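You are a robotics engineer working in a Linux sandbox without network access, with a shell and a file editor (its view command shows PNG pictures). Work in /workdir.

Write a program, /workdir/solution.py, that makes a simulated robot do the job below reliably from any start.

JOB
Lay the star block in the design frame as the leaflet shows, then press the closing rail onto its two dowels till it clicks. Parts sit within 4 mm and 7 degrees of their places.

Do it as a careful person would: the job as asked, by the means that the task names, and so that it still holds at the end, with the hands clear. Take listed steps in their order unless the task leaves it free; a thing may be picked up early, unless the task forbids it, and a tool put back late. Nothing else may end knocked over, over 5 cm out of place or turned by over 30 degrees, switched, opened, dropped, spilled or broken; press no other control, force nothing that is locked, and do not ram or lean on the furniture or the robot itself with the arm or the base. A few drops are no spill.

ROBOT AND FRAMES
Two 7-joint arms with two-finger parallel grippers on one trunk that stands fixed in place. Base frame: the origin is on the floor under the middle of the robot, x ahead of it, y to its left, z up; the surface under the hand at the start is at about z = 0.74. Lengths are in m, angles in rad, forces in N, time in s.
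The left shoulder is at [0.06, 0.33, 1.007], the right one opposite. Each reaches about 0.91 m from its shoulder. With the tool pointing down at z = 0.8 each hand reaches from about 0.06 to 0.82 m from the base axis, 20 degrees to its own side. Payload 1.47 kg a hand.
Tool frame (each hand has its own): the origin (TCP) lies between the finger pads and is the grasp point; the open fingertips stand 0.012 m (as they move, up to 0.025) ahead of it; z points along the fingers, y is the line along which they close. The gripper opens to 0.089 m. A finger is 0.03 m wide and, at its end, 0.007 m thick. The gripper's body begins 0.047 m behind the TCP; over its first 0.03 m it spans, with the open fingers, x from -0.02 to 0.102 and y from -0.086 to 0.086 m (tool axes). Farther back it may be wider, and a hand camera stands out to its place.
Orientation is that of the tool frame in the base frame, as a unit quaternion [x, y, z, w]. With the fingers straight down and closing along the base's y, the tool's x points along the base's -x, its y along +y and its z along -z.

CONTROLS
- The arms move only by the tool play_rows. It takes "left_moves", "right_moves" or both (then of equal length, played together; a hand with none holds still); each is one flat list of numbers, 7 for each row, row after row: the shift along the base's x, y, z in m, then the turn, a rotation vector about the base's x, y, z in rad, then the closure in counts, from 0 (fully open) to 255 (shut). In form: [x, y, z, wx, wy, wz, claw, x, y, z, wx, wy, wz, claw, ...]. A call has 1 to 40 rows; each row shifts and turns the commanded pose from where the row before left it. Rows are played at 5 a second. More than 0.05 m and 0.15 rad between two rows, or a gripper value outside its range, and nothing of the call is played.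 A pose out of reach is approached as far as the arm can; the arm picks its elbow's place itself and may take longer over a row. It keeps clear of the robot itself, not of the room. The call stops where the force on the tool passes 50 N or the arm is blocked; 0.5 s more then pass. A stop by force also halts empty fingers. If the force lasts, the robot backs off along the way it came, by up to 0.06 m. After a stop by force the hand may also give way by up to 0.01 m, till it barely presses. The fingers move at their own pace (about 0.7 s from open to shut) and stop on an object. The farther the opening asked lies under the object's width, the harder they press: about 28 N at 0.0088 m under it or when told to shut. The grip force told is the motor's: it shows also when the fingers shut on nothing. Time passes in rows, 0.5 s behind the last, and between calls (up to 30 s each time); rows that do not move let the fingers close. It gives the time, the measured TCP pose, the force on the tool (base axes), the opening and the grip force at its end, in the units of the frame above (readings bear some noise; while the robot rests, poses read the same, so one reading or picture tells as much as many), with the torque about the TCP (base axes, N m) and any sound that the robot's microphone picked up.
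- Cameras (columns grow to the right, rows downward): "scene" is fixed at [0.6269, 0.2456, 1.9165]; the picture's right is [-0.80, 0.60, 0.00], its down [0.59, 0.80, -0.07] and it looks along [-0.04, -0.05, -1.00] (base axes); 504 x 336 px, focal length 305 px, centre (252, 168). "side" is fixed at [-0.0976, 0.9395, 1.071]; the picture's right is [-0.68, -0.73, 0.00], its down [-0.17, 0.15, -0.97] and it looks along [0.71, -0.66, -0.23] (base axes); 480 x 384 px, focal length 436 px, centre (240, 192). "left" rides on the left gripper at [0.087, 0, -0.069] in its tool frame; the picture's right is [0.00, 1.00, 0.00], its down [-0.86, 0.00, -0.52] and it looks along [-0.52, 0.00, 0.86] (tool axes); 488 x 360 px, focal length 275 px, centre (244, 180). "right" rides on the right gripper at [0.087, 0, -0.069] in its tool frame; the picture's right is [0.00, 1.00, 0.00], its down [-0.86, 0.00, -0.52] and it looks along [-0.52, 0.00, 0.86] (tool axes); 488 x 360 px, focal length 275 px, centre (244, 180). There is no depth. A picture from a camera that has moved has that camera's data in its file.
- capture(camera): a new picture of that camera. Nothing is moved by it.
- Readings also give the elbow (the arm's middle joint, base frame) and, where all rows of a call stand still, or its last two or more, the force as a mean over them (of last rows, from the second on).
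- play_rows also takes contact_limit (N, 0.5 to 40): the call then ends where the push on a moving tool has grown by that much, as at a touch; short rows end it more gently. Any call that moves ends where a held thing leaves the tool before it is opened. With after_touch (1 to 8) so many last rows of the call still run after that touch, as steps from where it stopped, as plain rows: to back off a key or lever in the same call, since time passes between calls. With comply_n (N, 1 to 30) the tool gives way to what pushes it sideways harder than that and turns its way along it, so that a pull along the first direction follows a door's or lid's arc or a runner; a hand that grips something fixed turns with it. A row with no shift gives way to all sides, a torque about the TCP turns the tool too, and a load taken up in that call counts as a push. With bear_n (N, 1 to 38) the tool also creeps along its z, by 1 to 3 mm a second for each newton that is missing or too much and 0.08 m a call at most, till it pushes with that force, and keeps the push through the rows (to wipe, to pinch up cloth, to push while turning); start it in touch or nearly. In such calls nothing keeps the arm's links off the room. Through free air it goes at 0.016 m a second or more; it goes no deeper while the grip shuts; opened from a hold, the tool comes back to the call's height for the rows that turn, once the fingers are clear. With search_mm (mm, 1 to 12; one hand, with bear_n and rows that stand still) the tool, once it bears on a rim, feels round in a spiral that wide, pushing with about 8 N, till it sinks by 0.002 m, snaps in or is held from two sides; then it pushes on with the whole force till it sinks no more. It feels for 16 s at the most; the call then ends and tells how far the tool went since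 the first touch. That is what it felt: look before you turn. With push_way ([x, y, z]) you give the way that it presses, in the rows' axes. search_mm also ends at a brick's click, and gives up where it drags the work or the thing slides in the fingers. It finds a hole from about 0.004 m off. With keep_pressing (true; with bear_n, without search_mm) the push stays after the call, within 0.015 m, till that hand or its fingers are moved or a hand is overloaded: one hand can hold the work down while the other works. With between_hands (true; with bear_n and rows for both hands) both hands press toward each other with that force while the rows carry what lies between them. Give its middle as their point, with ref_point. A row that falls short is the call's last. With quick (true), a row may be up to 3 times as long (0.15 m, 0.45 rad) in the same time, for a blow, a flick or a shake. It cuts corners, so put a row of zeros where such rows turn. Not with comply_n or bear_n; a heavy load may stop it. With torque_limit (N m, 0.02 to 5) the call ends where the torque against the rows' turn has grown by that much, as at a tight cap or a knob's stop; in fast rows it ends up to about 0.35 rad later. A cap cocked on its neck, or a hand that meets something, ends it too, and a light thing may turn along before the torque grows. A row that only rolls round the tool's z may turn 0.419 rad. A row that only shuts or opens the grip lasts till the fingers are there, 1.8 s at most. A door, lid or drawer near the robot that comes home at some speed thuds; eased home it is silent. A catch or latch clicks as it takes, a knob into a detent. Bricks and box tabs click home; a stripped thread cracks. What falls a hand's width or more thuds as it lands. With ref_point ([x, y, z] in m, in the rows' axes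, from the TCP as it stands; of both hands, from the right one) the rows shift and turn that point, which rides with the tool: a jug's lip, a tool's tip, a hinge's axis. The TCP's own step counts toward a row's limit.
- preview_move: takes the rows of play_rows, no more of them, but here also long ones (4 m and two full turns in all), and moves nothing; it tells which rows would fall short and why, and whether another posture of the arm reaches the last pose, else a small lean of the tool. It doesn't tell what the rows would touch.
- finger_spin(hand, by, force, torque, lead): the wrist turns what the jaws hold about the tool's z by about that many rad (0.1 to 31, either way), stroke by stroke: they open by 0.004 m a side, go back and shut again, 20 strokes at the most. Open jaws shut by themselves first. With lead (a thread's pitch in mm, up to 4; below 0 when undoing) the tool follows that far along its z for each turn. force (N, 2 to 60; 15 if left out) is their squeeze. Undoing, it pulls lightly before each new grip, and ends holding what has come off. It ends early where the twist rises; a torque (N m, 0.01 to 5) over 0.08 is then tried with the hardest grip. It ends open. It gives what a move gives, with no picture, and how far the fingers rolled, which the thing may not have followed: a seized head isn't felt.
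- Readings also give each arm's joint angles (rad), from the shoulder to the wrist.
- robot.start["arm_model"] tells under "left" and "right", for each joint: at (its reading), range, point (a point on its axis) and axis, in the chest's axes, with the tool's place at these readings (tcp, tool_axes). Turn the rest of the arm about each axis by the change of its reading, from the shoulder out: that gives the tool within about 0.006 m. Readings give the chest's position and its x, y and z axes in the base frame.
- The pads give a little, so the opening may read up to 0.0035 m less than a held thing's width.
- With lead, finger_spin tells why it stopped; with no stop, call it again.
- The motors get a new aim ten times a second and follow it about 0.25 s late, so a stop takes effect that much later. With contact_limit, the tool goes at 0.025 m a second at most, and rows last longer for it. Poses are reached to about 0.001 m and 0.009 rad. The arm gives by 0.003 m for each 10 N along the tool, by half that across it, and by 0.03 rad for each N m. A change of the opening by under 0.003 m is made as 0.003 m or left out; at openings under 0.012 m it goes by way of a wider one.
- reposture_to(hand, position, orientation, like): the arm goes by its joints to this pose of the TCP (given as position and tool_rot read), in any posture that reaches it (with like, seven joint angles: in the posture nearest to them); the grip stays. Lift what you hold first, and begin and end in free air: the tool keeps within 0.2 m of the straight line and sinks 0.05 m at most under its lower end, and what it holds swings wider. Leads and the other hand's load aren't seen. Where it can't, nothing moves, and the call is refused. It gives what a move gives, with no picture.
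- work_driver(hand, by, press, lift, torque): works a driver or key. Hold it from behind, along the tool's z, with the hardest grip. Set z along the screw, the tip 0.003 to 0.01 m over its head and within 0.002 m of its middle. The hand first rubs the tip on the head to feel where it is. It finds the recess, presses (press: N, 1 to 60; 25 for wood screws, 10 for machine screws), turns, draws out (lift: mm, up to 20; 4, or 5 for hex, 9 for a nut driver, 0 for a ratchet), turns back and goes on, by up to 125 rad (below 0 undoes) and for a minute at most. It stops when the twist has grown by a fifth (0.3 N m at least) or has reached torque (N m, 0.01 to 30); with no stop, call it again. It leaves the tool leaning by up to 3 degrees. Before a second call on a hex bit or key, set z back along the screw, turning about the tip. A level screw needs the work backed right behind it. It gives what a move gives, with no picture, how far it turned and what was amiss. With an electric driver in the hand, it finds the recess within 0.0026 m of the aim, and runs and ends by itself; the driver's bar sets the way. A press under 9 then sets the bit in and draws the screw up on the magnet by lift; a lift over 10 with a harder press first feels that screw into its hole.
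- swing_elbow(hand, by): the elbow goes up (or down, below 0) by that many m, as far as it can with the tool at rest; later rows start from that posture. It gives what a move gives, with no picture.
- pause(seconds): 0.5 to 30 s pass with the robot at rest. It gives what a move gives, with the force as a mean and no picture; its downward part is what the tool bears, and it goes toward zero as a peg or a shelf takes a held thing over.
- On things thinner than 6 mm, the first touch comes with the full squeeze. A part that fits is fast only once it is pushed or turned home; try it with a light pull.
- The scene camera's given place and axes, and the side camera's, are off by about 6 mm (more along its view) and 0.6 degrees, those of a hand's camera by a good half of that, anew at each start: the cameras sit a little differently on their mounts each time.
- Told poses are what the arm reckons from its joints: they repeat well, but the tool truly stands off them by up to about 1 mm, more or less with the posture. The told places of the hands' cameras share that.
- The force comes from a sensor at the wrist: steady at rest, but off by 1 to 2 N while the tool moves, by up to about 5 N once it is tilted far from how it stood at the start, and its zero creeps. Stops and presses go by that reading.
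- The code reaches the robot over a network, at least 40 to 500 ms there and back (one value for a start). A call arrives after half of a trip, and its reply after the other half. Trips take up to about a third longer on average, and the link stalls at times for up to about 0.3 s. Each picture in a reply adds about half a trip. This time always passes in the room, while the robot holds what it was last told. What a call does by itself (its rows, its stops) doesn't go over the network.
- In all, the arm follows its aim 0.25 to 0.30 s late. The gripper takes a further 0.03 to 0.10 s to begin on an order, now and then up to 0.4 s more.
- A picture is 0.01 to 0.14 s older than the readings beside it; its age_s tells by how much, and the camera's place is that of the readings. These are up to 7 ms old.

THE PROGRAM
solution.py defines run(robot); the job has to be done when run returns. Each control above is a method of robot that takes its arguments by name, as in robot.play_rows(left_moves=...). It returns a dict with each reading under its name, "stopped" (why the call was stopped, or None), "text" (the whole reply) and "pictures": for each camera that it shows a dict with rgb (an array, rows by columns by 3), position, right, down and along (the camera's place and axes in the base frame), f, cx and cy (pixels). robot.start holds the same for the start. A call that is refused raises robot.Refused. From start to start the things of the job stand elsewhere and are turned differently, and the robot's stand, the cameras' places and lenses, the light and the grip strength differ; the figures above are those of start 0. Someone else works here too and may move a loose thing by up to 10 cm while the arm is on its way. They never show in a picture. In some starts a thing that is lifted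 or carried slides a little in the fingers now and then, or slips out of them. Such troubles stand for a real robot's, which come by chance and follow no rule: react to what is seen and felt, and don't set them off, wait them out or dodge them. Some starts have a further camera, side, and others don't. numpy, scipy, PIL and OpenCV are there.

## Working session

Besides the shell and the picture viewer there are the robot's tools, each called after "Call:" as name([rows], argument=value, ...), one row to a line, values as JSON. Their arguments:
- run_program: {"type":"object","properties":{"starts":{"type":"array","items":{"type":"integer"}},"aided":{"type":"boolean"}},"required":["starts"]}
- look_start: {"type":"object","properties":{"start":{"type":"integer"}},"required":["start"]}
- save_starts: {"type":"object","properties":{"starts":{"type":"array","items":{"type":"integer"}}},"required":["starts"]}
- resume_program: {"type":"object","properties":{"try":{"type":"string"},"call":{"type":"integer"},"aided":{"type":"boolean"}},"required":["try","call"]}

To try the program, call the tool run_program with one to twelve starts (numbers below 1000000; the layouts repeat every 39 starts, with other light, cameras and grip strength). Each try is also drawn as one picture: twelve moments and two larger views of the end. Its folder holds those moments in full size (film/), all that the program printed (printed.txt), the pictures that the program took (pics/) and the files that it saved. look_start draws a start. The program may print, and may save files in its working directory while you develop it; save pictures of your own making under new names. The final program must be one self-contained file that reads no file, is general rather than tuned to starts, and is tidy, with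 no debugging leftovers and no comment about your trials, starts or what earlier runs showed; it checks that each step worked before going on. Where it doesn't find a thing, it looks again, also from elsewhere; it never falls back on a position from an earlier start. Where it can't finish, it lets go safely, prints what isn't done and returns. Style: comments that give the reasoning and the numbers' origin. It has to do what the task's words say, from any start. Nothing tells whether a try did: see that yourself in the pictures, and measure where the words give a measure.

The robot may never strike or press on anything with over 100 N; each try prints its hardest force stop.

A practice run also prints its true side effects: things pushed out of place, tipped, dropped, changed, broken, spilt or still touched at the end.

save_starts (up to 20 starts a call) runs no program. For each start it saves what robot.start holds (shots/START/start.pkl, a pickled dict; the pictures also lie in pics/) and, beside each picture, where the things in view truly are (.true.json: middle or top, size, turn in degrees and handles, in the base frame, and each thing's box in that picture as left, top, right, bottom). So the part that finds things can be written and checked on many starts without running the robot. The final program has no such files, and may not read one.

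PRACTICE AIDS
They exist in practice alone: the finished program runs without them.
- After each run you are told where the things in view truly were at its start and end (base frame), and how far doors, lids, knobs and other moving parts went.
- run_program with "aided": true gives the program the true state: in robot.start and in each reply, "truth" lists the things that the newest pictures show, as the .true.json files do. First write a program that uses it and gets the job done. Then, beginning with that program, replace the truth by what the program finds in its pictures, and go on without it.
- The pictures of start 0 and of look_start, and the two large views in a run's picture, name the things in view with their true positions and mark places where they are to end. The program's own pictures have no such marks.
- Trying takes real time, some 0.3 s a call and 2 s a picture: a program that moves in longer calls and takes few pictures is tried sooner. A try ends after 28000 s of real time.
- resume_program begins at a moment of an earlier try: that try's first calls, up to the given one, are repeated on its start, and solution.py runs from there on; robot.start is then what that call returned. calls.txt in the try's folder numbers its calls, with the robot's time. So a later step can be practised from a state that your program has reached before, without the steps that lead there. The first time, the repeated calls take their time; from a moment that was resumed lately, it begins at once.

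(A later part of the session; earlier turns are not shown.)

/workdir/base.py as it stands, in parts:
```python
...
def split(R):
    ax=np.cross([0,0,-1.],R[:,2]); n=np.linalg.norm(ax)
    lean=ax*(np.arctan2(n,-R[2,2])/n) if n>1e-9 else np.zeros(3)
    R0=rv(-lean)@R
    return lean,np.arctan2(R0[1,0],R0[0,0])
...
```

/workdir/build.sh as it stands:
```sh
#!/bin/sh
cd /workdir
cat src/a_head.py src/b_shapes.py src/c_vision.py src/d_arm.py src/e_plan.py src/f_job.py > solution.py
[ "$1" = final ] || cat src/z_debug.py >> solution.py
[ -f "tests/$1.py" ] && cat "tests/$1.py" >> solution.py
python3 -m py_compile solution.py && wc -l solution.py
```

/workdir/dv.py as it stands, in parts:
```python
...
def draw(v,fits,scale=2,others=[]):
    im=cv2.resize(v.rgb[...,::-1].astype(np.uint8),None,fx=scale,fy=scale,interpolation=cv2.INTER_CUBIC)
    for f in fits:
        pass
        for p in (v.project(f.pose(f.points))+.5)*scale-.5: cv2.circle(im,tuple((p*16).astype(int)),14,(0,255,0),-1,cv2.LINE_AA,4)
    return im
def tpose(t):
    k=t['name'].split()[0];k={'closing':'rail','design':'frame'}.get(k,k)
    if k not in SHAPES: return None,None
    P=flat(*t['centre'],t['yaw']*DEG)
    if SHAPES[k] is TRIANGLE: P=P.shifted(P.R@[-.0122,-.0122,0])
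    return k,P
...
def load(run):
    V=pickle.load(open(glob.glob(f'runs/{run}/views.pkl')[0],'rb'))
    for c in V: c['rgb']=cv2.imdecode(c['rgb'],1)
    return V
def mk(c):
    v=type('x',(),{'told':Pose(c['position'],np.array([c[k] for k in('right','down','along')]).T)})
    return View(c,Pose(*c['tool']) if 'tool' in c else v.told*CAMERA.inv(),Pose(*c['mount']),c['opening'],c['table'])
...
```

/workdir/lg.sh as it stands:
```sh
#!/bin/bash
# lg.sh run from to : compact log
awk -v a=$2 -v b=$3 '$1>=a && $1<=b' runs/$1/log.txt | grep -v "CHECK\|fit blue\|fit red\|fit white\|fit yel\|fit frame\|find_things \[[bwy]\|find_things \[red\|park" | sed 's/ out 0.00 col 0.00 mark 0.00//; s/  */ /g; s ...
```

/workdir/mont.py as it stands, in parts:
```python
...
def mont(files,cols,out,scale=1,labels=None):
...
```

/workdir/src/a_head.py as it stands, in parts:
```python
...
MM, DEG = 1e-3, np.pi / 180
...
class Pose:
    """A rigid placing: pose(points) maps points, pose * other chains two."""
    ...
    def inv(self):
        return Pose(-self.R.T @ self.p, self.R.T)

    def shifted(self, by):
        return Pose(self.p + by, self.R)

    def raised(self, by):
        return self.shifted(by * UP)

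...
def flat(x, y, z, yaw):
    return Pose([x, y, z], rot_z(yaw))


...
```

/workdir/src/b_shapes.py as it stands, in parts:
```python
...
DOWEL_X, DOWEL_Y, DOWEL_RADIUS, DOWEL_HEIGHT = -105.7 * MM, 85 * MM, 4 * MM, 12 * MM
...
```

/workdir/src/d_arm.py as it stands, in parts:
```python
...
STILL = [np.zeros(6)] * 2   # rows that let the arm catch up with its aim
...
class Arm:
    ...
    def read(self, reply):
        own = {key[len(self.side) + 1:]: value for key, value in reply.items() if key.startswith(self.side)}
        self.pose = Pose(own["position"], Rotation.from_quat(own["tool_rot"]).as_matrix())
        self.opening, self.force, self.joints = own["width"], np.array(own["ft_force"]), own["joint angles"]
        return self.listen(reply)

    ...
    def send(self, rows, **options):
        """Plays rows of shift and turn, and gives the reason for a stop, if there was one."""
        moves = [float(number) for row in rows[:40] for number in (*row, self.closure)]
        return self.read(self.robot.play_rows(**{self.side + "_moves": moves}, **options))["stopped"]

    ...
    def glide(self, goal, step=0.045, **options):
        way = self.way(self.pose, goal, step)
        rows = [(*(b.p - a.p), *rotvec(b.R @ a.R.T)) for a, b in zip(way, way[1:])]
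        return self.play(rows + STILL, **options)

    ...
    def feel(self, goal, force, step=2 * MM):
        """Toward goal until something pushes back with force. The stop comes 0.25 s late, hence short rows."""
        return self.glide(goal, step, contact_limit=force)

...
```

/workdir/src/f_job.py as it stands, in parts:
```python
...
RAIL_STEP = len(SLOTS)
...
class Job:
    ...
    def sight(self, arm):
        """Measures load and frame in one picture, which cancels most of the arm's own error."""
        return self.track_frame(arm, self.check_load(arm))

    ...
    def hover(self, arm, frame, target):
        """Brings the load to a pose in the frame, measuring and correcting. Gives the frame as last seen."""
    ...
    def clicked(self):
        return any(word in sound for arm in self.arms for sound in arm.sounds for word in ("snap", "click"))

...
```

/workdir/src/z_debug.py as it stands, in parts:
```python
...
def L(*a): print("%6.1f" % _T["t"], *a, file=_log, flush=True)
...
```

```bash
cd /workdir && grep -n "PICK rail\|SETBACK" runs/025_start90/log.txt | head -12 | cut -c1-170; T=$(grep "PICK rail" runs/025_start90/log.txt | head -1 | awk '{print $1}'); bash lg.sh 025_start90 $T $(python3 -c "print($T+75)") 150; grep "CHECK\|fit frame" runs/025_start90/log.txt | awk -v t=$T '$1>t+25 && $1<t+75' | cut -c1-120 | head -70
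```

```text
543: 570.2 PICK rail left cost 1.0 pitch 15 twist 6>-54 roll 0 [711.6 437.  748. ] y15.3 t1.0 to [547.1  51.2 759.5] y-87.1 t0.0
670: 623.0 SETBACK the rail part does not lie in its place
793: 715.4 SETBACK the blue part does not go into its place
878: 784.3 SETBACK the blue part does not go into its place
945: 841.0 SETBACK the blue part does not go into its place
1119:1132.6 SETBACK the right hand fell short of its aim
1121:1137.1 SETBACK the right hand fell short of its aim
1123:1141.5 SETBACK the right hand fell short of its aim
1125:1146.0 SETBACK the right hand fell short of its aim
1127:1150.4 SETBACK the right hand fell short of its aim
1129:1154.9 SETBACK the right hand fell short of its aim
1131:1159.3 SETBACK the right hand fell short of its aim
 570.2 move left [726.9 441.1 869.9] y15.3 t14.9 w 35.8
[94] 570.2 find_things [rail [712. 437.1 748.9] y15.3 t1.0 sup 0.96 out 0.99 col 1.00 mark 1.00]
 570.2 PICK rail left cost 1.0 pitch 15 twist 6>-54 roll 0 [711.6 437. 748. ] y15.3 t1.0 to [547.1 51.2 759.5] y-87.1 t0.0
 572.7 move left [739.5 444.6 813.5] y15.3 t16.0 w 35.8
[95] 572.7 fit_loose rail [712.2 437.5 749.6] y15.3 t0.2 sup 0.97 out 0.96 col 1.00 mark 1.00
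 576.7 feel free [ 0.8 0.7 -0.3] F [-1.2 -0.2 -0.6] w 35.8
 578.1 grip w 19.8 [-1.2 0.2 0. ]
 579.5 move left [748.6 447.9 828.7] y15.7 t15.2 w 19.8
[96] 579.5 fit_held rail [712.8 437.6 792.2] y15.9 t1.3 sup 0.91 out 0.92 col 0.99 mark 1.00
 583.8 move left [547.9 13.3 828.5] y-87.4 t14.4 w 19.8
[97] 583.8 fit_held rail [547. 52.7 792.3] y-87.1 t0.3 sup 0.96 out 1.00 col 1.00 mark 1.00
 585.7 move left [547. 14.3 810. ] y-87.6 t14.1 w 19.8
[98] 585.7 fit_held rail [546.1 53.4 774.3] y-87.1 t0.1 sup 0.98 out 1.00 col 1.00 mark 1.00
 588.8 feel TOUCH [ 0.7 0. 10.3] F [-1.1 0.4 -0.8] w 19.8
 601.4 bear [-0.7 2.8 9.3] [538.2 12.8 795. ] None
 602.7 feel TOUCH [5. 0.3 0.1] F [-0.8 0.4 0.5] w 19.8
 604.8 feel TOUCH [0.1 0.1 5. ] F [-1.1 0.4 0.3] w 19.8
 608.1 move left [537.5 35.6 882.1] y-87.9 t14.7 w 27.2
[99] 608.1 fit_frame frame [658. 56.7 759. ] y1.9 t0.0 sup 0.69
 608.1 find_frame frame [668.1 56.7 759.1] y1.8 t0.2 sup 0.90
 608.1 fit rail [566.4 53.8 758.9] y88.3 t0.2 sup 0.25 out 0.08 col 0.09 mark 0.47
 608.1 INSPECT
 612.2 move left [637.7 68.4 923.8] y-24.4 t20.0 w 89.0
[100] 612.2 fit rail [545.6 53.1 759.6] y91.9 t0.0 sup 0.37 out 0.13 col 1.00 mark 0.80
 616.4 move left [644.9 30.1 923.8] y45.6 t20.0 w 89.0
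[101] 616.4 fit_frame frame [660.4 57.7 759.1] y2.0 t0.2 sup 0.71
 616.4 fit rail [537.3 53.5 759.4] y92.3 t0.7 sup 0.85 out 1.00 col 1.00 mark 1.00
 623.0 move left [663.7 89.2 923.8] y-94.6 t20.0 w 89.0
[102] 623.0 fit rail [537.3 53.3 759.9] y92.2 t0.4 sup 0.83 out 0.98 col 1.00 mark 0.00
 623.0 SETBACK the rail part does not lie in its place
 623.0 FREE
 623.0 INSPECT
 628.7 move left [630. 69.4 923.8] y-24.6 t20.0 w 89.0
[103] 628.7 fit_frame frame [654. 57. 759.4] y1.9 t0.2 sup 0.55 out 0.00 col 0.03 mark 0.00
 628.7 find_frame frame [643.2 56.6 759.4] y2.1 t0.2 sup 0.65 out 0.00 col 0.01 mark 0.00
 628.7 find_things [rail [531.8 57.2 750.4] y91.9 t0.1 sup 0.75 out 0.85 col 1.00 mark 0.50]
 628.7 LAY 0 blue loose bbbbyrrrrwwwwr
 634.1 move left [678.3 121.1 884.6] y2.0 t15.4 w 28.8
[104] 634.1 PICK blue left cost 0.1 pitch 15 twist 21>20 roll 0 [703.8 122. 758.8] y2.5 t1.7 to [722.3 121. 759.5] y2.0 t0.0
 638.5 move left [694.5 123.5 825.4] y2.7 t14.5 w 28.8
[105] 638.5 fit_loose blue [704. 123.1 759. ] y1.8 t1.0 sup 0.88 out 0.97 col 0.93 mark 1.00
 642.2 feel free [ 0.5 -0.2 1.2] F [-1.3 0. -0.4] w 28.8
 643.8 grip w 14.1 [-1.3 0.1 -0.1]
 645.2 move left [702.3 122.8 831.8] y2.0 t15.0 w 14.1
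[106] 645.2 fit_held blue [704.4 123.4 793.6] y1.7 t0.3 sup 0.71 out 0.87 col 0.95 mark 0.60
 608.1      fit frame [652.   57.1 758.1] y2.6 t0.2 sup 0.64 out 0.00 col 0.00 mark 0.00 share 0.00 n 82
 608.1   CHECK 13 False 
 612.2      fit frame [668.2  57.8 759.3] y2.0 t0.1 sup 0.69 out 0.00 col 0.00 mark 0.00 share 0.00 n 185
 612.2   CHECK 0 False 
 612.2   CHECK 1 False 
 612.2   CHECK 2 False 
 612.2   CHECK 3 False 
 612.2   CHECK 4 False 
 612.2   CHECK 5 False 
 612.2   CHECK 6 False 
 612.2   CHECK 7 False 
 612.2   CHECK 8 False 
 612.2   CHECK 9 False 
 612.2   CHECK 10 False 
 612.2   CHECK 11 False 
 612.2   CHECK 12 False 
 612.2   CHECK 13 False 
 616.4      fit frame [668.1  57.9 759.1] y1.9 t0.1 sup 0.53 out 0.00 col 0.00 mark 0.00 share 0.00 n 174
 616.4   CHECK 0 False 
 616.4   CHECK 1 False 
 616.4   CHECK 2 False 
 616.4   CHECK 3 False 
 616.4   CHECK 4 False 
 616.4   CHECK 5 False 
 616.4   CHECK 6 False 
 616.4   CHECK 7 False 
 616.4   CHECK 8 False 
 616.4   CHECK 9 False 
 616.4   CHECK 10 False 
 616.4   CHECK 11 False 
 616.4   CHECK 12 False 
 616.4   CHECK 13 False 
 623.0      fit frame [658.2  57.6 759.3] y2.0 t0.0 sup 0.75 out 0.00 col 0.00 mark 0.00 share 0.00 n 178
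 623.0   CHECK 0 False 
 623.0   CHECK 1 False 
 623.0   CHECK 2 False 
 623.0   CHECK 3 False 
 623.0   CHECK 4 False 
 623.0   CHECK 5 False 
 623.0   CHECK 6 False 
 623.0   CHECK 7 False 
 623.0   CHECK 8 False 
 623.0   CHECK 9 False 
 623.0   CHECK 10 False 
 623.0   CHECK 11 False 
 623.0   CHECK 12 False 
 623.0   CHECK 13 False 
 628.7      fit frame [662.5  57.3 759.4] y1.9 t0.1 sup 0.51 out 0.00 col 0.09 mark 0.00 share 1.00 n 393
```

```bash
cd /workdir && T=$(grep "PICK rail" runs/025_start77/log.txt | head -1 | awk '{print $1}'); bash lg.sh 025_start77 $T $(python3 -c "print($T+330)") 150 | head -120; cat u2.py
```

```text
 465.7 move left [794.9 435.3 864.5] y-13.2 t22.6 w 35.5
[100] 465.7 find_things [rail [825. 429.3 745.3] y166.6 t3.0 sup 0.98 out 0.97 col 1.00 mark 1.00]
 465.7 PICK rail left cost 2.4 pitch 35 twist -20>-55 roll 0 [825. 429.3 745.3] y166.6 t3.0 to [553.3 112.6 759.2] y97.8 t0.0
 467.7 move left [844.7 424.6 806. ] y-13.4 t32.0 w 35.5
[101] 467.7 fit_loose rail [818.7 410.2 744.3] y165.2 t4.1 sup 0.60 out 0.83 col 1.00 mark 0.00
 467.7 SETBACK the rail part has moved
 467.7 FREE
 470.6 move left [798. 435.8 881.9] y-13.0 t32.0 w 42.5
[102] 470.6 find_things [rail [889.2 392.4 742.3] y166.1 t0.5 sup 0.88 out 0.97 col 0.98 mark 1.00]
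 470.6 INSPECT
 473.9 move left [625.8 137.8 923.4] y-18.8 t20.0 w 88.3
[103] 473.9 LAY 13 rail loose r
 479.9 move left [799. 414.7 860. ] y-13.9 t25.5 w 36.5
[104] 479.9 find_things [rail [888.5 391.9 740.7] y166.0 t0.4 sup 0.91 out 0.96 col 0.98 mark 1.00]
 479.9 PICK rail left cost 3.1 pitch 25 twist -19>-64 roll 0 [888.5 391.9 740.7] y166.0 t0.4 to [553.3 112.6 759.2] y97.8 t0.0
 481.9 move left [823.6 408.1 804.5] y-14.0 t25.4 w 36.5
[105] 481.9 fit_loose rail [891.4 391.4 741.7] y166.0 t0.3 sup 0.93 out 0.98 col 1.00 mark 1.00
 485.3 feel free [-0.5 -0.2 0.7] F [ 0.5 -0.3 0. ] w 36.5
 486.6 grip w 19.9 [ 0.2 -0.3 0.5]
 488.0 move left [838.7 404.1 830.7] y-13.9 t25.2 w 19.9
[106] 488.0 fit_held rail [891. 392.3 790.8] y166.1 t2.5 sup 0.77 out 1.00 col 1.00 mark 0.00
 489.7 move left [719.3 406.6 829.8] y-14.0 t25.1 w 19.9
 492.4 move left [545.2 166.7 829.7] y-82.3 t27.5 w 19.9
[107] 492.4 fit_held rail [552.2 111.6 793.3] y97.7 t1.7 sup 0.96 out 0.79 col 1.00 mark 0.00
 493.8 move left [544.8 166.3 813.2] y-82.3 t25.8 w 19.9
[108] 493.8 fit_held rail [551.4 112. 776.1] y97.8 t0.6 sup 0.97 out 0.62 col 1.00 mark 0.00
 495.7 feel TOUCH [ 0.2 0.6 15.7] F [ 0.1 -0.6 0.4] w 19.9
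 512.9 bear [-0.8 2. 6.7] [546.7 167.6 806.8] None
 515.2 move left [545. 165.4 813.1] y-82.3 t25.2 w 19.9
[109] 515.2 fit_held rail [552.3 111.8 777.5] y97.6 t0.1 sup 0.95 out 0.62 col 1.00 mark 0.00
 517.5 feel TOUCH [-0.1 0.4 14.5] F [ 0.1 -0.1 1.4] w 19.9
 534.6 bear [-0.8 -4.7 9. ] [544.7 164.8 802.8] None
 537.0 move left [546.5 165.6 811.2] y-81.9 t25.4 w 19.9
[110] 537.0 fit_held rail [553.1 111.5 777.4] y97.7 t0.3 sup 0.86 out 0.66 col 1.00 mark 0.00
 538.3 move left [546.4 166.2 808.5] y-82.1 t25.4 w 19.9
[111] 538.3 fit_held rail [553.1 112.4 776.9] y97.7 t0.2 sup 0.93 out 0.69 col 1.00 mark 0.00
 540.6 feel TOUCH [ 0.6 -0.3 14.6] F [-0.1 -0.5 0.9] w 19.9
 557.8 bear [-1.5 -2.5 6.1] [546.3 166.3 798.7] None
 560.1 move left [544. 167.1 807. ] y-82.1 t25.6 w 19.9
[112] 560.1 fit_held rail [551.2 113.6 777.8] y97.5 t0.9 sup 0.84 out 0.54 col 1.00 mark 0.00
 562.5 feel TOUCH [ 0.7 -0.3 12.7] F [ 0.6 -0.8 0.5] w 19.9
 579.7 bear [ 0.6 -2.6 6.7] [545.9 169. 795.4] None
 582.1 move left [544.4 164.2 805.2] y-82.1 t24.3 w 19.9
[113] 582.1 fit_held rail [552. 110.4 778.6] y98.1 t1.9 sup 0.70 out 0.54 col 1.00 mark 0.00
 583.4 move left [544.5 163.3 803.3] y-81.9 t22.6 w 19.9
[114] 583.4 fit_held rail [551.1 110.3 778. ] y97.9 t1.0 sup 0.92 out 0.57 col 1.00 mark 0.00
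 584.7 move left [544.7 163.9 800.3] y-82.1 t23.5 w 19.9
[115] 584.7 fit_held rail [551. 111.1 776.4] y97.8 t0.8 sup 0.96 out 0.50 col 1.00 mark 0.00
 586.9 feel TOUCH [ 1.2 0.3 15.9] F [ 0.4 -0.5 0.4] w 19.9
 604.0 bear [-2.9 -1.6 7.7] [548.5 166.3 794.8] None
 604.0 SETBACK the rail part does not go into its place
 604.0 FREE
 606.4 move left [548.5 166.3 817.1] y-82.7 t23.6 w 19.9
 608.5 move left [403. 53.7 816.3] y-82.1 t24.5 w 19.9
 612.5 STOP stopped in row 18 (left hand): the force on the tool passed its limit at 50 N (the readings are from after the [401.8 53.4 769.4]
 612.5 SETBACK stopped in row 18 (left hand): the force on the tool passed its limit at 50 N (the readings are from after the stop); the commanded pos
 612.5 FREE
 613.9 move left [401.8 53.4 816.4] y-82.0 t24.4 w 19.9
 615.3 move left [403. 53.7 816.3] y-82.1 t24.5 w 19.9
 619.4 feel TOUCH [ 0.5 -0. 12.1] F [0.6 0. 1.1] w 19.9
 622.2 move left [398.6 89.6 851.2] y-82.3 t24.3 w 27.1
[116] 622.2 find_things [rail [411.6 -8.1 741.6] y97.6 t0.7 sup 0.96 out 0.55 col 1.00 mark 1.00]
 622.2 INSPECT
 625.7 move left [625.8 137.8 923.4] y-18.8 t20.0 w 88.8
[117] 629.3 move left [636.7 100.4 923.4] y51.2 t20.0 w 88.8
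[118] 634.4 move left [657.3 160.9 923.4] y-88.8 t20.0 w 88.8
[119] 634.4 LAY 4 red loose ryrrrww
 639.3 move left [630.6 196.1 882.3] y-34.4 t24.2 w 28.8
[120] 639.3 PICK red left cost 0.2 pitch 25 twist -20>-23 roll 0 [664.8 175.3 760.9] y100.7 t1.1 to [664.2 178.7 759.2] y97.8 t0.0
 642.8 move left [650.8 183.4 826.6] y-34.5 t24.7 w 28.8
[121] 642.8 fit_loose red [665.2 175.3 761.1] y100.6 t1.1 sup 0.76 out 1.00 col 1.00 mark 1.00
 646.3 feel free [-0.1 -0.2 -0.4] F [ 0.5 -0.4 0.2] w 28.8
 647.7 grip w 13.9 [0.3 0.1 0.3]
 648.8 move left [662. 177.2 831.1] y-34.4 t24.6 w 13.9
[122] 648.8 fit_held red [665.7 174.5 792.9] y100.2 t0.4 sup 0.72 out 0.94 col 1.00 mark 1.00
 650.3 move left [660. 175.2 831.2] y-37.0 t24.7 w 13.9
[123] 650.3 fit_held red [662.6 172.5 793. ] y97.6 t0.1 sup 0.73 out 1.00 col 1.00 mark 1.00
 651.8 move left [659.1 175. 811.3] y-36.5 t24.8 w 13.9
[124] 651.8 fit_held red [662. 172.4 771. ] y98.0 t0.2 sup 0.74 out 0.91 col 1.00 mark 1.00
 653.6 feel TOUCH [ 0.5 0. 11. ] F [ 0.7 -0.1 0.6] w 13.9
 654.8 move left [659.1 175.2 811.5] y-36.4 t24.9 w 13.9
[125] 654.8 fit_held red [662.1 172.4 771.7] y98.5 t0.4 sup 0.74 out 0.97 col 1.00 mark 1.00
 657.0 feel TOUCH [-0.1 -0.6 10.8] F [ 0.8 -0.2 0.8] w 13.9
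 658.1 move left [660.7 175.3 811.6] y-36.4 t25.0 w 13.9
[126] 658.1 fit_held red [663.4 173. 772. ] y98.0 t0.4 sup 0.74 out 1.00 col 1.00 mark 1.00
 660.4 feel TOUCH [-0.5 0. 10.6] F [0.6 0.1 0.8] w 13.9
 661.6 move left [658.2 176.1 811.7] y-36.4 t25.0 w 13.9
[127] 661.6 fit_held red [661.8 174. 772. ] y98.0 t0.0 sup 0.72 out 1.00 col 1.00 mark 1.00
 663.7 feel TOUCH [-0.4 -0.1 10.9] F [ 0.6 -0.1 0.7] w 13.9
 664.9 move left [658.8 173.8 811.7] y-36.5 t25.1 w 13.9
[128] 664.9 fit_held red [661.9 171.4 772.7] y98.3 t0.0 sup 0.73 out 0.97 col 1.00 mark 1.00
 667.0 feel TOUCH [-0.4 0.5 10.6] F [ 0.7 -0.4 0.5] w 13.9
 667.0 SETBACK the red part does not go into its place
 667.0 FREE
 668.2 move left [658.2 173.9 832.1] y-36.4 t25.1 w 13.9
 671.3 move left [357.3 -97.6 832.1] y-36.4 t25.1 w 13.9
 675.7 feel TOUCH [-0.9 -0.5 7.2] F [ 0.6 -0.3 0.6] w 13.9
 678.5 move left [325.6 -75.6 861.8] y-36.5 t25.1 w 20.9
[129] 678.5 find_things [rail [411.4 -7.3 740.8] y97.3 t0.3 sup 0.97 out 0.57 col 1.00 mark 1.00]
 678.5 INSPECT
 681.9 move left [625.8 137.8 923.4] y-18.8 t20.0 w 88.8
[130] 681.9 LAY 4 red loose rryrrww
 685.9 move left [585.8 121.1 887.2] y11.5 t13.5 w 28.8
[131] 685.9 PICK red left cost 1.2 pitch 15 twist 32>-68 roll 0 [606.9 127.2 760.9] y-168.5 t2.2 to [664.2 178.7 759.2] y97.8 t0.0
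 689.3 move left [599.8 125.3 827.7] y11.5 t12.9 w 28.8
[132] 689.3 fit_loose red [607.4 127. 761.1] y-168.5 t2.1 sup 0.75 out 1.00 col 0.99 mark 1.00
 692.7 feel free [0. 0.3 0.5] F [ 0.7 -0.2 0.2] w 28.8
 693.9 grip w 13.9 [0.7 0. 0. ]
 695.1 move left [605.3 126.9 831. ] y11.7 t15.2 w 13.9
[133] 695.1 fit_held red [608. 127.2 792.6] y-168.8 t0.1 sup 0.71 out 1.00 col 1.00 mark 0.99
 698.7 move left [663. 175.1 830.8] y-81.7 t15.0 w 13.9
[134] 698.7 fit_held red [662.8 170.7 793.7] y97.7 t0.4 sup 0.78 out 0.90 col 1.00 mark 0.97
 700.1 move left [662.4 175.8 809.5] y-81.5 t14.7 w 13.9
[135] 700.1 fit_held red [662.2 172.3 771.3] y97.7 t0.3 sup 0.76 out 0.88 col 0.99 mark 0.99
 700.1 fit_frame frame [657. 126.8 759.2] y8.0 t0.2 sup 0.63 out 0.00 col 0.01 mark 0.00
 700.1 find_frame frame [657. 126.8 759.1] y8.1 t0.2 sup 0.66 out 0.00 col 0.01 mark 0.00
 703.1 feel TOUCH [ 0.1 -0.3 11.8] F [ 0.5 -0.3 0.4] w 13.9
 704.3 move left [662.4 175.7 810. ] y-81.4 t14.8 w 13.9
[136] 704.3 fit_held red [662.4 173.4 771.6] y98.4 t0.3 sup 0.80 out 0.88 col 1.00 mark 0.98
 704.3 fit_frame frame [657.1 126.6 759.2] y8.0 t0.3 sup 0.63 out 0.00 col 0.01 mark 0.00
exec(open('dv.py').read())
V=load(sys.argv[1]);ims=[]
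for i in map(int,sys.argv[2:]):
    c=V[i];v=mk(c);im=draw(v,[],1);ims.append(im)
mont(ims,3,'v/a.png',1,sys.argv[2:])
```

```bash
cd /workdir && T=$(grep "LAY 13" runs/025_start83/log.txt | head -1 | awk '{print $1}'); bash lg.sh 025_start83 $T $(python3 -c "print($T+130)") 150 | head -70
```

```text
 461.7 move left [594.3 69.1 923.6] y-26.0 t20.0 w 88.8
[93] 461.7 LAY 13 rail loose r
 469.9 move left [781.9 368.9 861. ] y85.1 t8.1 w 32.0
[94] 469.9 find_things [rail [791. 328.2 741.8] y84.8 t0.6 sup 0.95 out 0.89 col 1.00 mark 1.00]
 469.9 PICK rail left cost 4.2 pitch 8 twist 82>-51 roll -8 [791. 328.2 741.8] y84.8 t0.6 to [410. 50. 740.] y-93.1 t0.0
 472.6 move left [790.3 367.8 799.4] y84.8 t8.0 w 32.0
[95] 472.6 fit_loose rail [790.8 328. 741.7] y84.7 t0.3 sup 0.95 out 0.84 col 1.00 mark 1.00
 477.4 feel TOUCH [0.2 0.1 2.7] F [0.2 0.2 0.4] w 32.0
 479.8 grip w 20.0 [-0.8 0.2 2.7]
 481.2 move left [794.7 368.3 818.5] y84.9 t7.9 w 20.0
[96] 481.2 fit_held rail [795.1 328.1 790.4] y84.9 t8.0 sup 0.62 out 1.00 col 1.00 mark 1.00
 487.0 move left [408.1 9.7 819.8] y-93.2 t0.9 w 20.0
 491.6 feel TOUCH [ 0.5 -0.8 5.2] F [-0.9 0.9 2.4] w 20.0
 494.2 move left [408.7 7.5 856. ] y-93.2 t0.9 w 27.2
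[97] 494.2 LAY 13 rail loose 
 494.2 SETBACK no rail part is to be seen within reach
 494.2 FREE
 500.3 move left [ 297.5 300.2 1073.8] y-7.1 t31.0 w 0.0
[98] 503.1 move left [ 330. 560. 1050.] y40.4 t0.0 w 0.0
 504.9 move left [ 396.6 616.4 1073.8] y40.4 t31.0 w 0.0
[99] 507.3 move left [ 598.9 451.8 1073.8] y12.7 t31.0 w 0.0
[100] 509.9 move left [ 330. 560. 1050.] y40.4 t0.0 w 0.0
 512.9 move right [ 307.5 -190.6 1073.8] y29.4 t31.0 w 0.0
[101] 515.7 move right [ 631.2 -136.5 1073.8] y18.7 t31.0 w 0.0
[102] 515.7 find_frame frame [628. 54. 759.] y-3.0 t0.5 sup 0.74
 515.7 find_frame frame [627.8 53.3 759.4] y-3.3 t0.2 sup 0.63
 515.7 find_frame frame [624.8 54.5 758.8] y-3.1 t0.1 sup 0.75
 515.7 find_things [rail [411.7 48.1 742.5] y86.7 t0.4 sup 0.96 out 0.54 col 1.00 mark 1.00]
 515.7 find_things [rail [409.3 46. 743.3] y86.5 t0.9 sup 0.97 out 0.64 col 1.00 mark 1.00]
 515.7 find_things [rail [412.4 43.1 745.2] y86.5 t0.6 sup 0.92 out 0.98 col 1.00 mark 1.00]
 515.7 SURVEY frame [624.8 54.1 759.3] y-3.1 t0.0 leaflet [822.6 26.3 740.3] y2.9 t0.0 r
 515.7 INSPECT
 549.2 move right [ 330. -560. 1050.] y-40.4 t0.0 w 0.0
 552.9 move left [594.3 69.1 923.6] y-26.0 t20.0 w 88.8
[103] 552.9 LAY 13 rail loose r
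 559.7 move left [ 330. 560. 1050.] y40.4 t0.0 w 88.8
 563.9 move right [416.3 106.7 868.9] y86.5 t0.6 w 36.0
[104] 563.9 SETBACK no rail part is to be seen within reach
 563.9 FREE
 569.7 move right [ 330. -560. 1050.] y-40.4 t0.0 w 36.0
 572.5 move left [ 384.9 183.9 1073.8] y-24.2 t31.0 w 0.0
[105] 575.3 move left [ 464. 498.2 1073.8] y22.6 t31.0 w 0.0
[106] 577.9 move left [ 677.7 330. 1073.8] y0.0 t31.0 w 0.0
[107] 581.1 move left [ 330. 560. 1050.] y40.4 t0.0 w 0.0
 583.5 move right [ 378.1 -298.2 1073.8] y5.7 t31.0 w 0.0
[108] 586.3 move right [ 708.2 -259. 1073.8] y6.3 t31.0 w 0.0
[109] 586.3 find_frame frame [627.2 53.7 758.8] y-3.3 t0.0 sup 0.83 out 0.00 col 0.03 mark 0.00
 586.3 find_frame frame [626.3 50.9 757.4] y-3.1 t0.2 sup 0.70
 586.3 find_frame frame [624.2 58.6 755.4] y-2.3 t0.2 sup 0.49
 586.3 find_frame frame [622. 58.1 754.9] y-3.1 t0.3 sup 0.69
 586.3 SURVEY frame [624.8 54.1 759.3] y-3.1 t0.0 leaflet [823.4 40.3 740.3] y-0.1 t0.0 
 586.3 INSPECT
```

```bash
cd /workdir && cat > y2.py <<'EOF'
exec(open('dv.py').read())
ims=[];names=[]
for a in sys.argv[1:]:
    run,idx=a.split(':');V=load(run)
    for i in map(int,idx.split(',')):
        ims.append(draw(mk(V[i]),[],1));names.append(run[9:]+':%d'%i)
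mont(ims,3,'v/a.png',1,names)
EOF
python3 y2.py 025_start83:97,104,108 025_start77:105,106,108,112,115,116 025_start90:98,99,100
```

```text
(no output)
```

View /workdir/v/a.png

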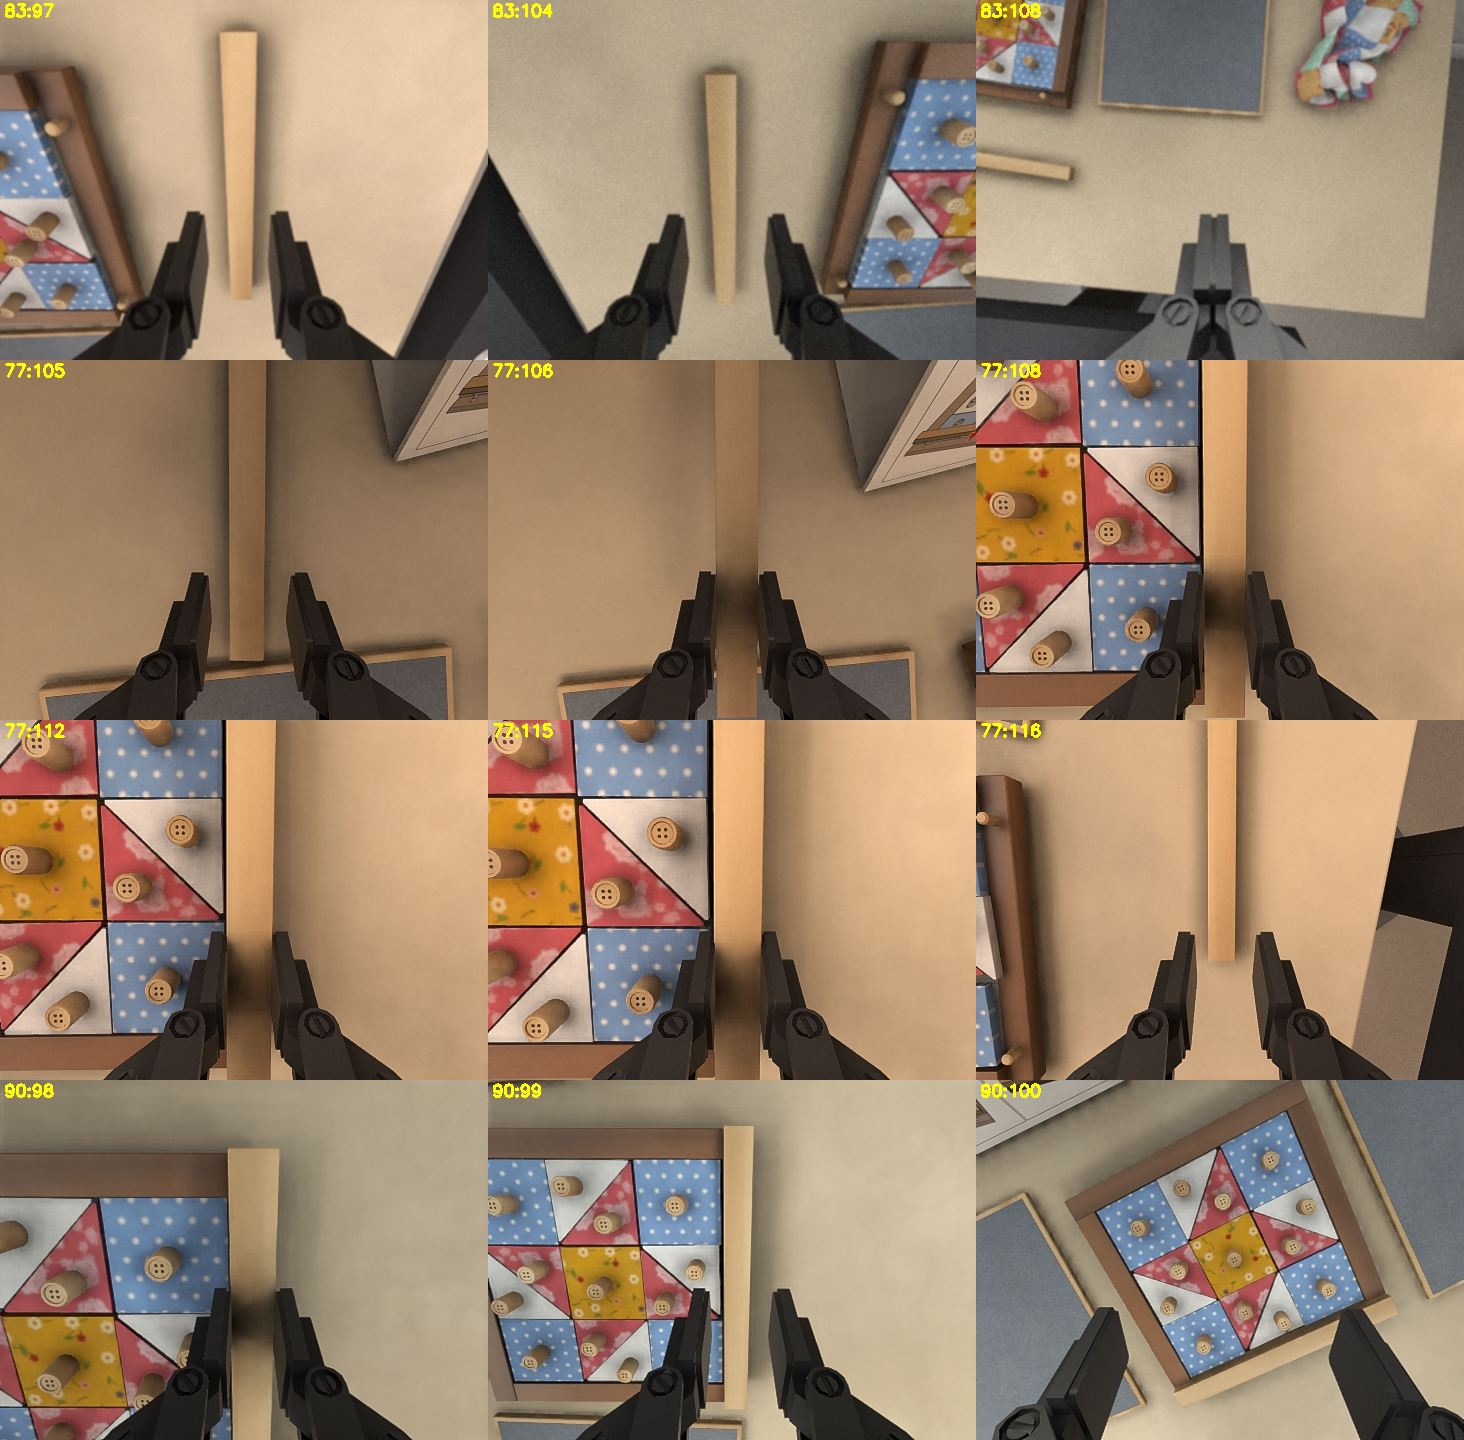

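```bash
cd /workdir && cat > y3.py <<'EOF'
exec(open('dv.py').read())
import re,os
for f in sorted(glob.glob('runs/01[2-9]_*')+glob.glob('runs/02*')):
    if not os.path.exists(f+'/log.txt'): continue
    Ls=open(f+'/log.txt').read().splitlines();V=None
    for i,l in enumerate(Ls):
        if 'PICK rail' in l and re.search(r'to \[[^\]]* 7(59|58|60)\.?\d? ?\]',l):
            seg=[]
            for m in Ls[i+1:]:
                if 'PICK' in m or 'SETBACK' in m or 'PRESS' in m: break
                seg.append(m)
            k=[j for j,m in enumerate(seg) if 'TOUCH' in m or 'feel free' in m]
            held=[j for j,m in enumerate(seg) if 'fit_held' in m]
            if len(held)<3: continue
            after=[j for j in k if j>held[2]]
            if not after: continue
            j=after[0];h=[x for x in held if x<j][-1]
            look=int([m for m in seg[:h] if ' look ' in m][-1].split()[2])
            V=V or load(f[5:]);c=V[look]
            H=Pose(*c['held']);ahead=(H.inv().p[0])*np.sign(H.R[0,0])
            mark=re.search(r'mark (\S+)',seg[h])[1]
            z=float(re.search(r'\[([^\]]*)\]',seg[j])[1].split()[2])-3
            T={tpose(t)[0]:(tpose(t)[1],t) for t in c['truth'] or []}
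            e=''
            if 'rail' in T and 'frame' in T:
                F=flat(*T['frame'][0].p,T['frame'][0].yaw+np.pi/2);r=F.inv()(T['rail'][0].p)
                e='true dx %4.1f dy %4.1f'%((r[0]-DOWEL_X)*1e3,r[1]*1e3)
            print(f[5:].ljust(12),'ahead %4.0f'%(ahead*1e3),'pitch %2.0f'%(H.tilt/DEG),'mark',mark,'touch %4.1f'%z,e,'SEARCH'*sum('bear' in m for m in seg))
EOF
python3 y3.py
```

```text
013_start0   ahead   40 pitch  0 mark 1.00 touch 14.7 true dx  4.6 dy  2.5 SEARCH
013_start1   ahead   40 pitch 15 mark 1.00 touch  8.6 true dx -0.3 dy -0.9 SEARCH
013_start12  ahead   39 pitch 15 mark 1.00 touch 10.3 true dx -0.4 dy  0.6 SEARCH
013_start8   ahead   68 pitch  0 mark 0.80 touch  8.7 true dx  0.6 dy  0.3 SEARCH
015_start0   ahead   65 pitch  1 mark 1.00 touch 13.0 true dx -0.4 dy  1.3 SEARCH
015_start16  ahead   38 pitch  0 mark 0.80 touch  9.6 true dx -0.3 dy -1.0 SEARCH
015_start17  ahead   66 pitch  0 mark 1.00 touch  3.8 true dx -1.3 dy  1.0 
015_start18  ahead   38 pitch  0 mark 1.00 touch  9.1 true dx  0.6 dy -0.3 SEARCH
015_start30  ahead   65 pitch  0 mark 1.00 touch  4.4 true dx -0.3 dy  1.1 
015_start5   ahead   65 pitch  0 mark 1.00 touch  9.8 true dx -0.4 dy -0.6 SEARCH
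016_start41  ahead   40 pitch  0 mark 1.00 touch  1.6 true dx -0.3 dy  0.0 
016_start42  ahead   40 pitch  1 mark 1.00 touch  2.2 true dx -0.3 dy -0.7 
016_start43  ahead   39 pitch  0 mark 0.80 touch  3.6 true dx -1.3 dy  0.0 
016_start45  ahead   37 pitch  1 mark 1.00 touch  8.8 true dx  0.1 dy  1.8 SEARCH
016_start46  ahead   34 pitch  2 mark 1.00 touch 13.1 true dx  0.1 dy  1.8 SEARCH
016_start48  ahead   40 pitch  1 mark 1.00 touch  1.5 true dx -0.4 dy  0.6 
016_start49  ahead   40 pitch  0 mark 1.00 touch  2.3 true dx -0.4 dy -0.3 
016_start50  ahead   65 pitch  0 mark 1.00 touch 13.7 true dx  0.6 dy  1.3 SEARCH
016_start52  ahead   38 pitch 14 mark 1.00 touch 12.4 true dx  1.1 dy -0.1 SEARCH
016_start54  ahead   38 pitch  1 mark 0.60 touch 10.5 true dx -0.5 dy  0.4 SEARCH
016_start58  ahead   66 pitch  1 mark 1.00 touch 10.5 true dx  0.7 dy -0.2 SEARCH
016_start59  ahead   37 pitch 14 mark 1.00 touch  2.5 true dx -1.4 dy  0.3 
017_start60  ahead   37 pitch  1 mark 1.00 touch  3.9 true dx -0.4 dy  0.6 
017_start61  ahead   60 pitch 35 mark 1.00 touch 11.0 true dx  1.7 dy -0.6 SEARCH
017_start62  ahead   40 pitch  0 mark 1.00 touch  1.7 true dx -0.5 dy  1.2 
017_start63  ahead   63 pitch  0 mark 1.00 touch 12.7 true dx -0.3 dy  2.6 
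017_start64  ahead   64 pitch  0 mark 1.00 touch  4.6 true dx -0.4 dy  2.3 
017_start65  ahead   39 pitch  1 mark 1.00 touch  9.8 true dx  0.7 dy -0.2 SEARCH
017_start66  ahead  -54 pitch 24 mark 0.00 touch 10.2 true dx -0.3 dy -0.1 SEARCH
017_start68  ahead   38 pitch 14 mark 1.00 touch 11.6 true dx -0.3 dy  0.0 SEARCH
017_start70  ahead   38 pitch 14 mark 1.00 touch  4.2 true dx -0.8 dy  1.1 
017_start71  ahead   39 pitch  1 mark 1.00 touch  9.5 true dx  0.2 dy -0.8 SEARCH
017_start72  ahead   35 pitch 35 mark 1.00 touch 12.9 true dx -0.4 dy -0.3 SEARCH
022_start63  ahead   65 pitch  0 mark 1.00 touch  3.3 true dx -0.4 dy  1.6 
024_start1   ahead   66 pitch  1 mark 1.00 touch  2.1 true dx -1.3 dy -0.9 
024_start2   ahead   65 pitch  1 mark 0.98 touch  2.1 true dx -0.3 dy -1.0 
024_start21  ahead   65 pitch  0 mark 1.00 touch  3.1 true dx  0.6 dy  0.5 
024_start3   ahead   67 pitch  0 mark 0.98 touch  2.9 true dx -0.3 dy -0.7 
024_start7   ahead   65 pitch  1 mark 1.00 touch  3.2 true dx -0.5 dy -2.3 
024_start9   ahead   66 pitch  0 mark 1.00 touch 10.4 true dx  0.6 dy  0.5 SEARCHSEARCH
025_start73  ahead   36 pitch 25 mark 1.00 touch  1.7 true dx  0.1 dy  0.0 
025_start74  ahead   38 pitch 14 mark 1.00 touch  1.0 true dx -1.5 dy -0.4 
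025_start75  ahead   37 pitch 15 mark 1.00 touch  1.8 true dx -0.9 dy  0.1 
025_start76  ahead   41 pitch  0 mark 0.98 touch  9.0 true dx -0.3 dy  0.0 SEARCHSEARCH
025_start77  ahead  -54 pitch 26 mark 0.00 touch 12.7 true dx -1.8 dy -10.1 SEARCHSEARCHSEARCHSEARCHSEARCH
025_start77  ahead   39 pitch  0 mark 0.97 touch  1.8 true dx -1.4 dy -0.1 
025_start78  ahead   66 pitch  1 mark 1.00 touch 11.0 true dx  0.6 dy  0.3 SEARCHSEARCH
025_start79  ahead   37 pitch 16 mark 1.00 touch  7.6 true dx -0.3 dy -0.9 SEARCHSEARCH
025_start86  ahead   40 pitch  2 mark 1.00 touch  3.5 true dx -1.4 dy  1.3 
025_start90  ahead   40 pitch 14 mark 1.00 touch  7.3 true dx -1.5 dy -0.4 SEARCH
025_start92  ahead   39 pitch  2 mark 1.00 touch  3.7 true dx  0.6 dy  2.2 
025_start94  ahead   39 pitch  0 mark 1.00 touch  1.7 true dx -0.3 dy  1.0 
```

```bash
cd /workdir && cat > y4.py <<'EOF'
import re,glob,os,numpy as np
for f in sorted(glob.glob('runs/01[5-9]_*')+glob.glob('runs/02*')):
    if not os.path.exists(f+'/log.txt'): continue
    Ls=open(f+'/log.txt').read().splitlines()
    for i,l in enumerate(Ls):
        if ' bear ' in l and 'PRESS' not in ' '.join(Ls[max(0,i-9):i]):
            mv=[m for m in Ls[:i] if '  move ' in m][-1];tc=[m for m in Ls[:i] if ' feel ' in m][-1]
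            arr=lambda s,k:np.array(re.findall(r'\[([^\]]*)\]',s)[k].split(),float)
            p0=arr(mv,0);p1=arr(l,1);z=arr(tc,0)[2]-3
            print(f[5:].ljust(12),'touch %4.1f'%z,'dur %4.1f'%(float(l.split()[0])-float(tc.split()[0])),'dxy',(p1-p0)[:2].round(1),'z end %4.1f'%(p1[2]-p0[2]+16),'F',arr(l,0))
EOF
python3 y4.py; grep -n "search\|sank\|sunk" runs/025_start90/calls.txt | head; head -c 600 runs/025_start90/calls.txt
```

```text
024_start9   touch 10.4 dur  5.5 dxy [-1.2 -1. ] z end  2.9 F [-0.4  1.1  2.7]
025_start76  touch  9.0 dur  4.8 dxy [-0.1 -0.1] z end  0.3 F [ 0.3 -0.7  0.5]
025_start77  touch 12.7 dur 17.2 dxy [1.9 1.3] z end  9.6 F [-0.8  2.   6.7]
025_start77  touch 11.5 dur 17.1 dxy [-0.3 -0.6] z end  5.7 F [-0.8 -4.7  9. ]
025_start77  touch 11.6 dur 17.2 dxy [-0.1  0.1] z end  6.2 F [-1.5 -2.5  6.1]
025_start77  touch  9.7 dur 17.2 dxy [1.9 1.9] z end  4.4 F [ 0.6 -2.6  6.7]
025_start77  touch 12.9 dur 17.1 dxy [3.8 2.4] z end 10.5 F [-2.9 -1.6  7.7]
025_start78  touch 11.0 dur  5.3 dxy [-0.1 -1.2] z end  2.4 F [0.3 1.3 3.4]
025_start79  touch  7.6 dur  7.1 dxy [ 0.5 -0.6] z end  0.2 F [0.4 0.  1. ]
025_start90  touch  7.3 dur 12.6 dxy [-8.8 -1.5] z end  1.0 F [-0.7  2.8  9.3]
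1 6.7 s play_rows
2 8.5 s reposture_to
3 14.0 s play_rows
4 14.2 s capture
5 17.3 s play_rows
6 17.6 s capture
7 20.1 s play_rows
8 20.4 s capture
9 23.4 s play_rows
10 26.4 s play_rows
11 26.7 s capture
12 29.7 s play_rows
13 30.0 s capture
14 60.5 s play_rows
15 60.9 s capture
16 64.4 s play_rows
17 64.7 s capture
18 67.7 s play_rows
19 68.0 s capture
20 71.7 s play_rows
21 72.0 s capture
22 78.5 s play_rows
23 84.1 s play_rows
24 84.4 s capture
25 88.0 s play_rows
26 88.3 s capture
27 91.2 s play_rows
28 91.5 s capture
29 95.3 s play_rows
30 95.6 s capture
31 100.3 s play_rows
32 100.6 s ca
```

```bash
cd /workdir && grep -h -B3 -A4 "bear" runs/025_start79/log.txt | cut -c1-150 | head -24; grep -h -B2 -A2 "bear" runs/017_start65/log.txt | cut -c1-250
```

```text
 497.7      fit frame [570.9 166.7 758.6] y-0.3 t0.0 sup 0.81 out 0.00 col 0.00 mark 0.00 share 0.00 n 31
 500.9   feel TOUCH [-0.5  0.2 10.6] F [ 1.7 -0.4 -0.3] w 20.0
 508.0 SOUND heard: snap
 508.0   bear [0.4 0.  1. ] [465.5 130.5 796.4] stopped in row 2 (left hand): it sank and bears again, or is held from two sides; the commanded pose i
 508.0   STOP stopped in row 2 (left hand): it sank and bears again, or is held from two sides; the commanded pose is now th [465.5 130.5 796.4]
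 509.3   feel TOUCH [ 5. -0. -0.] F [ 0.9 -0.2  0.8] w 20.0
 511.1   feel TOUCH [ 0.  -0.1  5. ] F [ 0.4 -0.1  1.4] w 20.0
 514.1   move left [466.7 153.1 883.5] y-91.1 t14.6 err [-0.4 -0.6 -0.2] 0.0 w 27.4
 514.1   look 97 left
 443.5      fit_frame frame [591.  102.6 759. ] y1.6 t0.1 sup 0.79 out 0.00 col 0.00 mark 0.00 share 0.00 n 59
 446.5   feel TOUCH [-0.1 -0.6 12.8] F [-0.2  0.1  1.1] w 20.1
 453.3   STOP stopped in row 2 (left hand): it sank and bears again, or is held from two sides; the commanded pose is now th [485.3  60.7 797.9]
 456.1   move left [484.2  63.5 887.8] y-88.2 t1.9 err [ 0.2 -0.2 -0.5] 0.1 w 27.4
 456.1   look 99 left
```

```bash
cd /workdir && cat > tests/wig.py <<'EOF'


_missing = Job.missing
Job.missing = lambda j: [s for s in _missing(j) if s == RAIL_STEP]
class Fin(Exception): pass
def _tr():
    T = {t["name"]: t for t in _T["truth"]}
    F, r = T.get("design frame"), T.get("closing rail")
    if not F or not r: return None, None
    Fp = flat(*F["centre"], F["yaw"] * DEG + np.pi / 2)
    return Fp, Fp.inv()(np.array(r["centre"])) - [DOWEL_X, 0, 0]
def _lower(j, arm, frame, entry):
    rng = np.random.default_rng(int(abs(j.frame.p[0]) * 1e5))
    def z(): return (frame.inv() * arm.pose * arm.held).p[2] * 1e3
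    for trial in range(12):
        off = np.r_[rng.normal(size=2) * 1.3 * MM, 0]; dyaw = rng.normal() * 0.25 * DEG
        e = entry.shifted(off) * flat(0, 0, 0, dyaw)
        frame = j.hover(arm, frame, e.raised(16 * MM))
        F0, r0 = _tr(); p0 = frame.p.copy()
        arm.feel(frame * e.raised(-3 * MM) * arm.held.inv(), 7, 1.5 * MM)
        zs = [z()]
        if zs[-1] > 5:
            arm.send(STILL * 2, bear_n=7); zs.append(z())
        path = np.array([[0, 0], [-3, 0], [0, 3], [0, -3], [3, 0], [-2, 2], [-2, -2], [2, -2], [2, 2], [0, 0]]) * MM
        for s in np.diff(path, axis=0):
            if zs[-1] <= 5: break
            arm.send([(*(frame.R[:, :2] @ s / 4), 0, 0, 0)] * 4 + STILL, bear_n=7); zs.append(z())
        if j.clicked(): L("TRIAL clicked", off * 1e3, np.array(zs)); raise Fin
        arm.glide(arm.pose.raised(18 * MM - zs[-1] * MM), 3 * MM)
        frame = j.sight(arm)
        F1, _ = _tr()
        L("TRIAL off", off[:2] * 1e3, "yaw %.1f" % (dyaw / DEG), "true", r0[:2] * 1e3 if r0 is not None else None, "z", np.array(zs), "drag", (F1.p - F0.p)[:2] * 1e3 if F0 and F1 else None, (frame.p - p0)[:2] * 1e3)
    raise Fin
Job.lower = _lower
EOF
./build.sh wig
```

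```text
1660 solution.py
```

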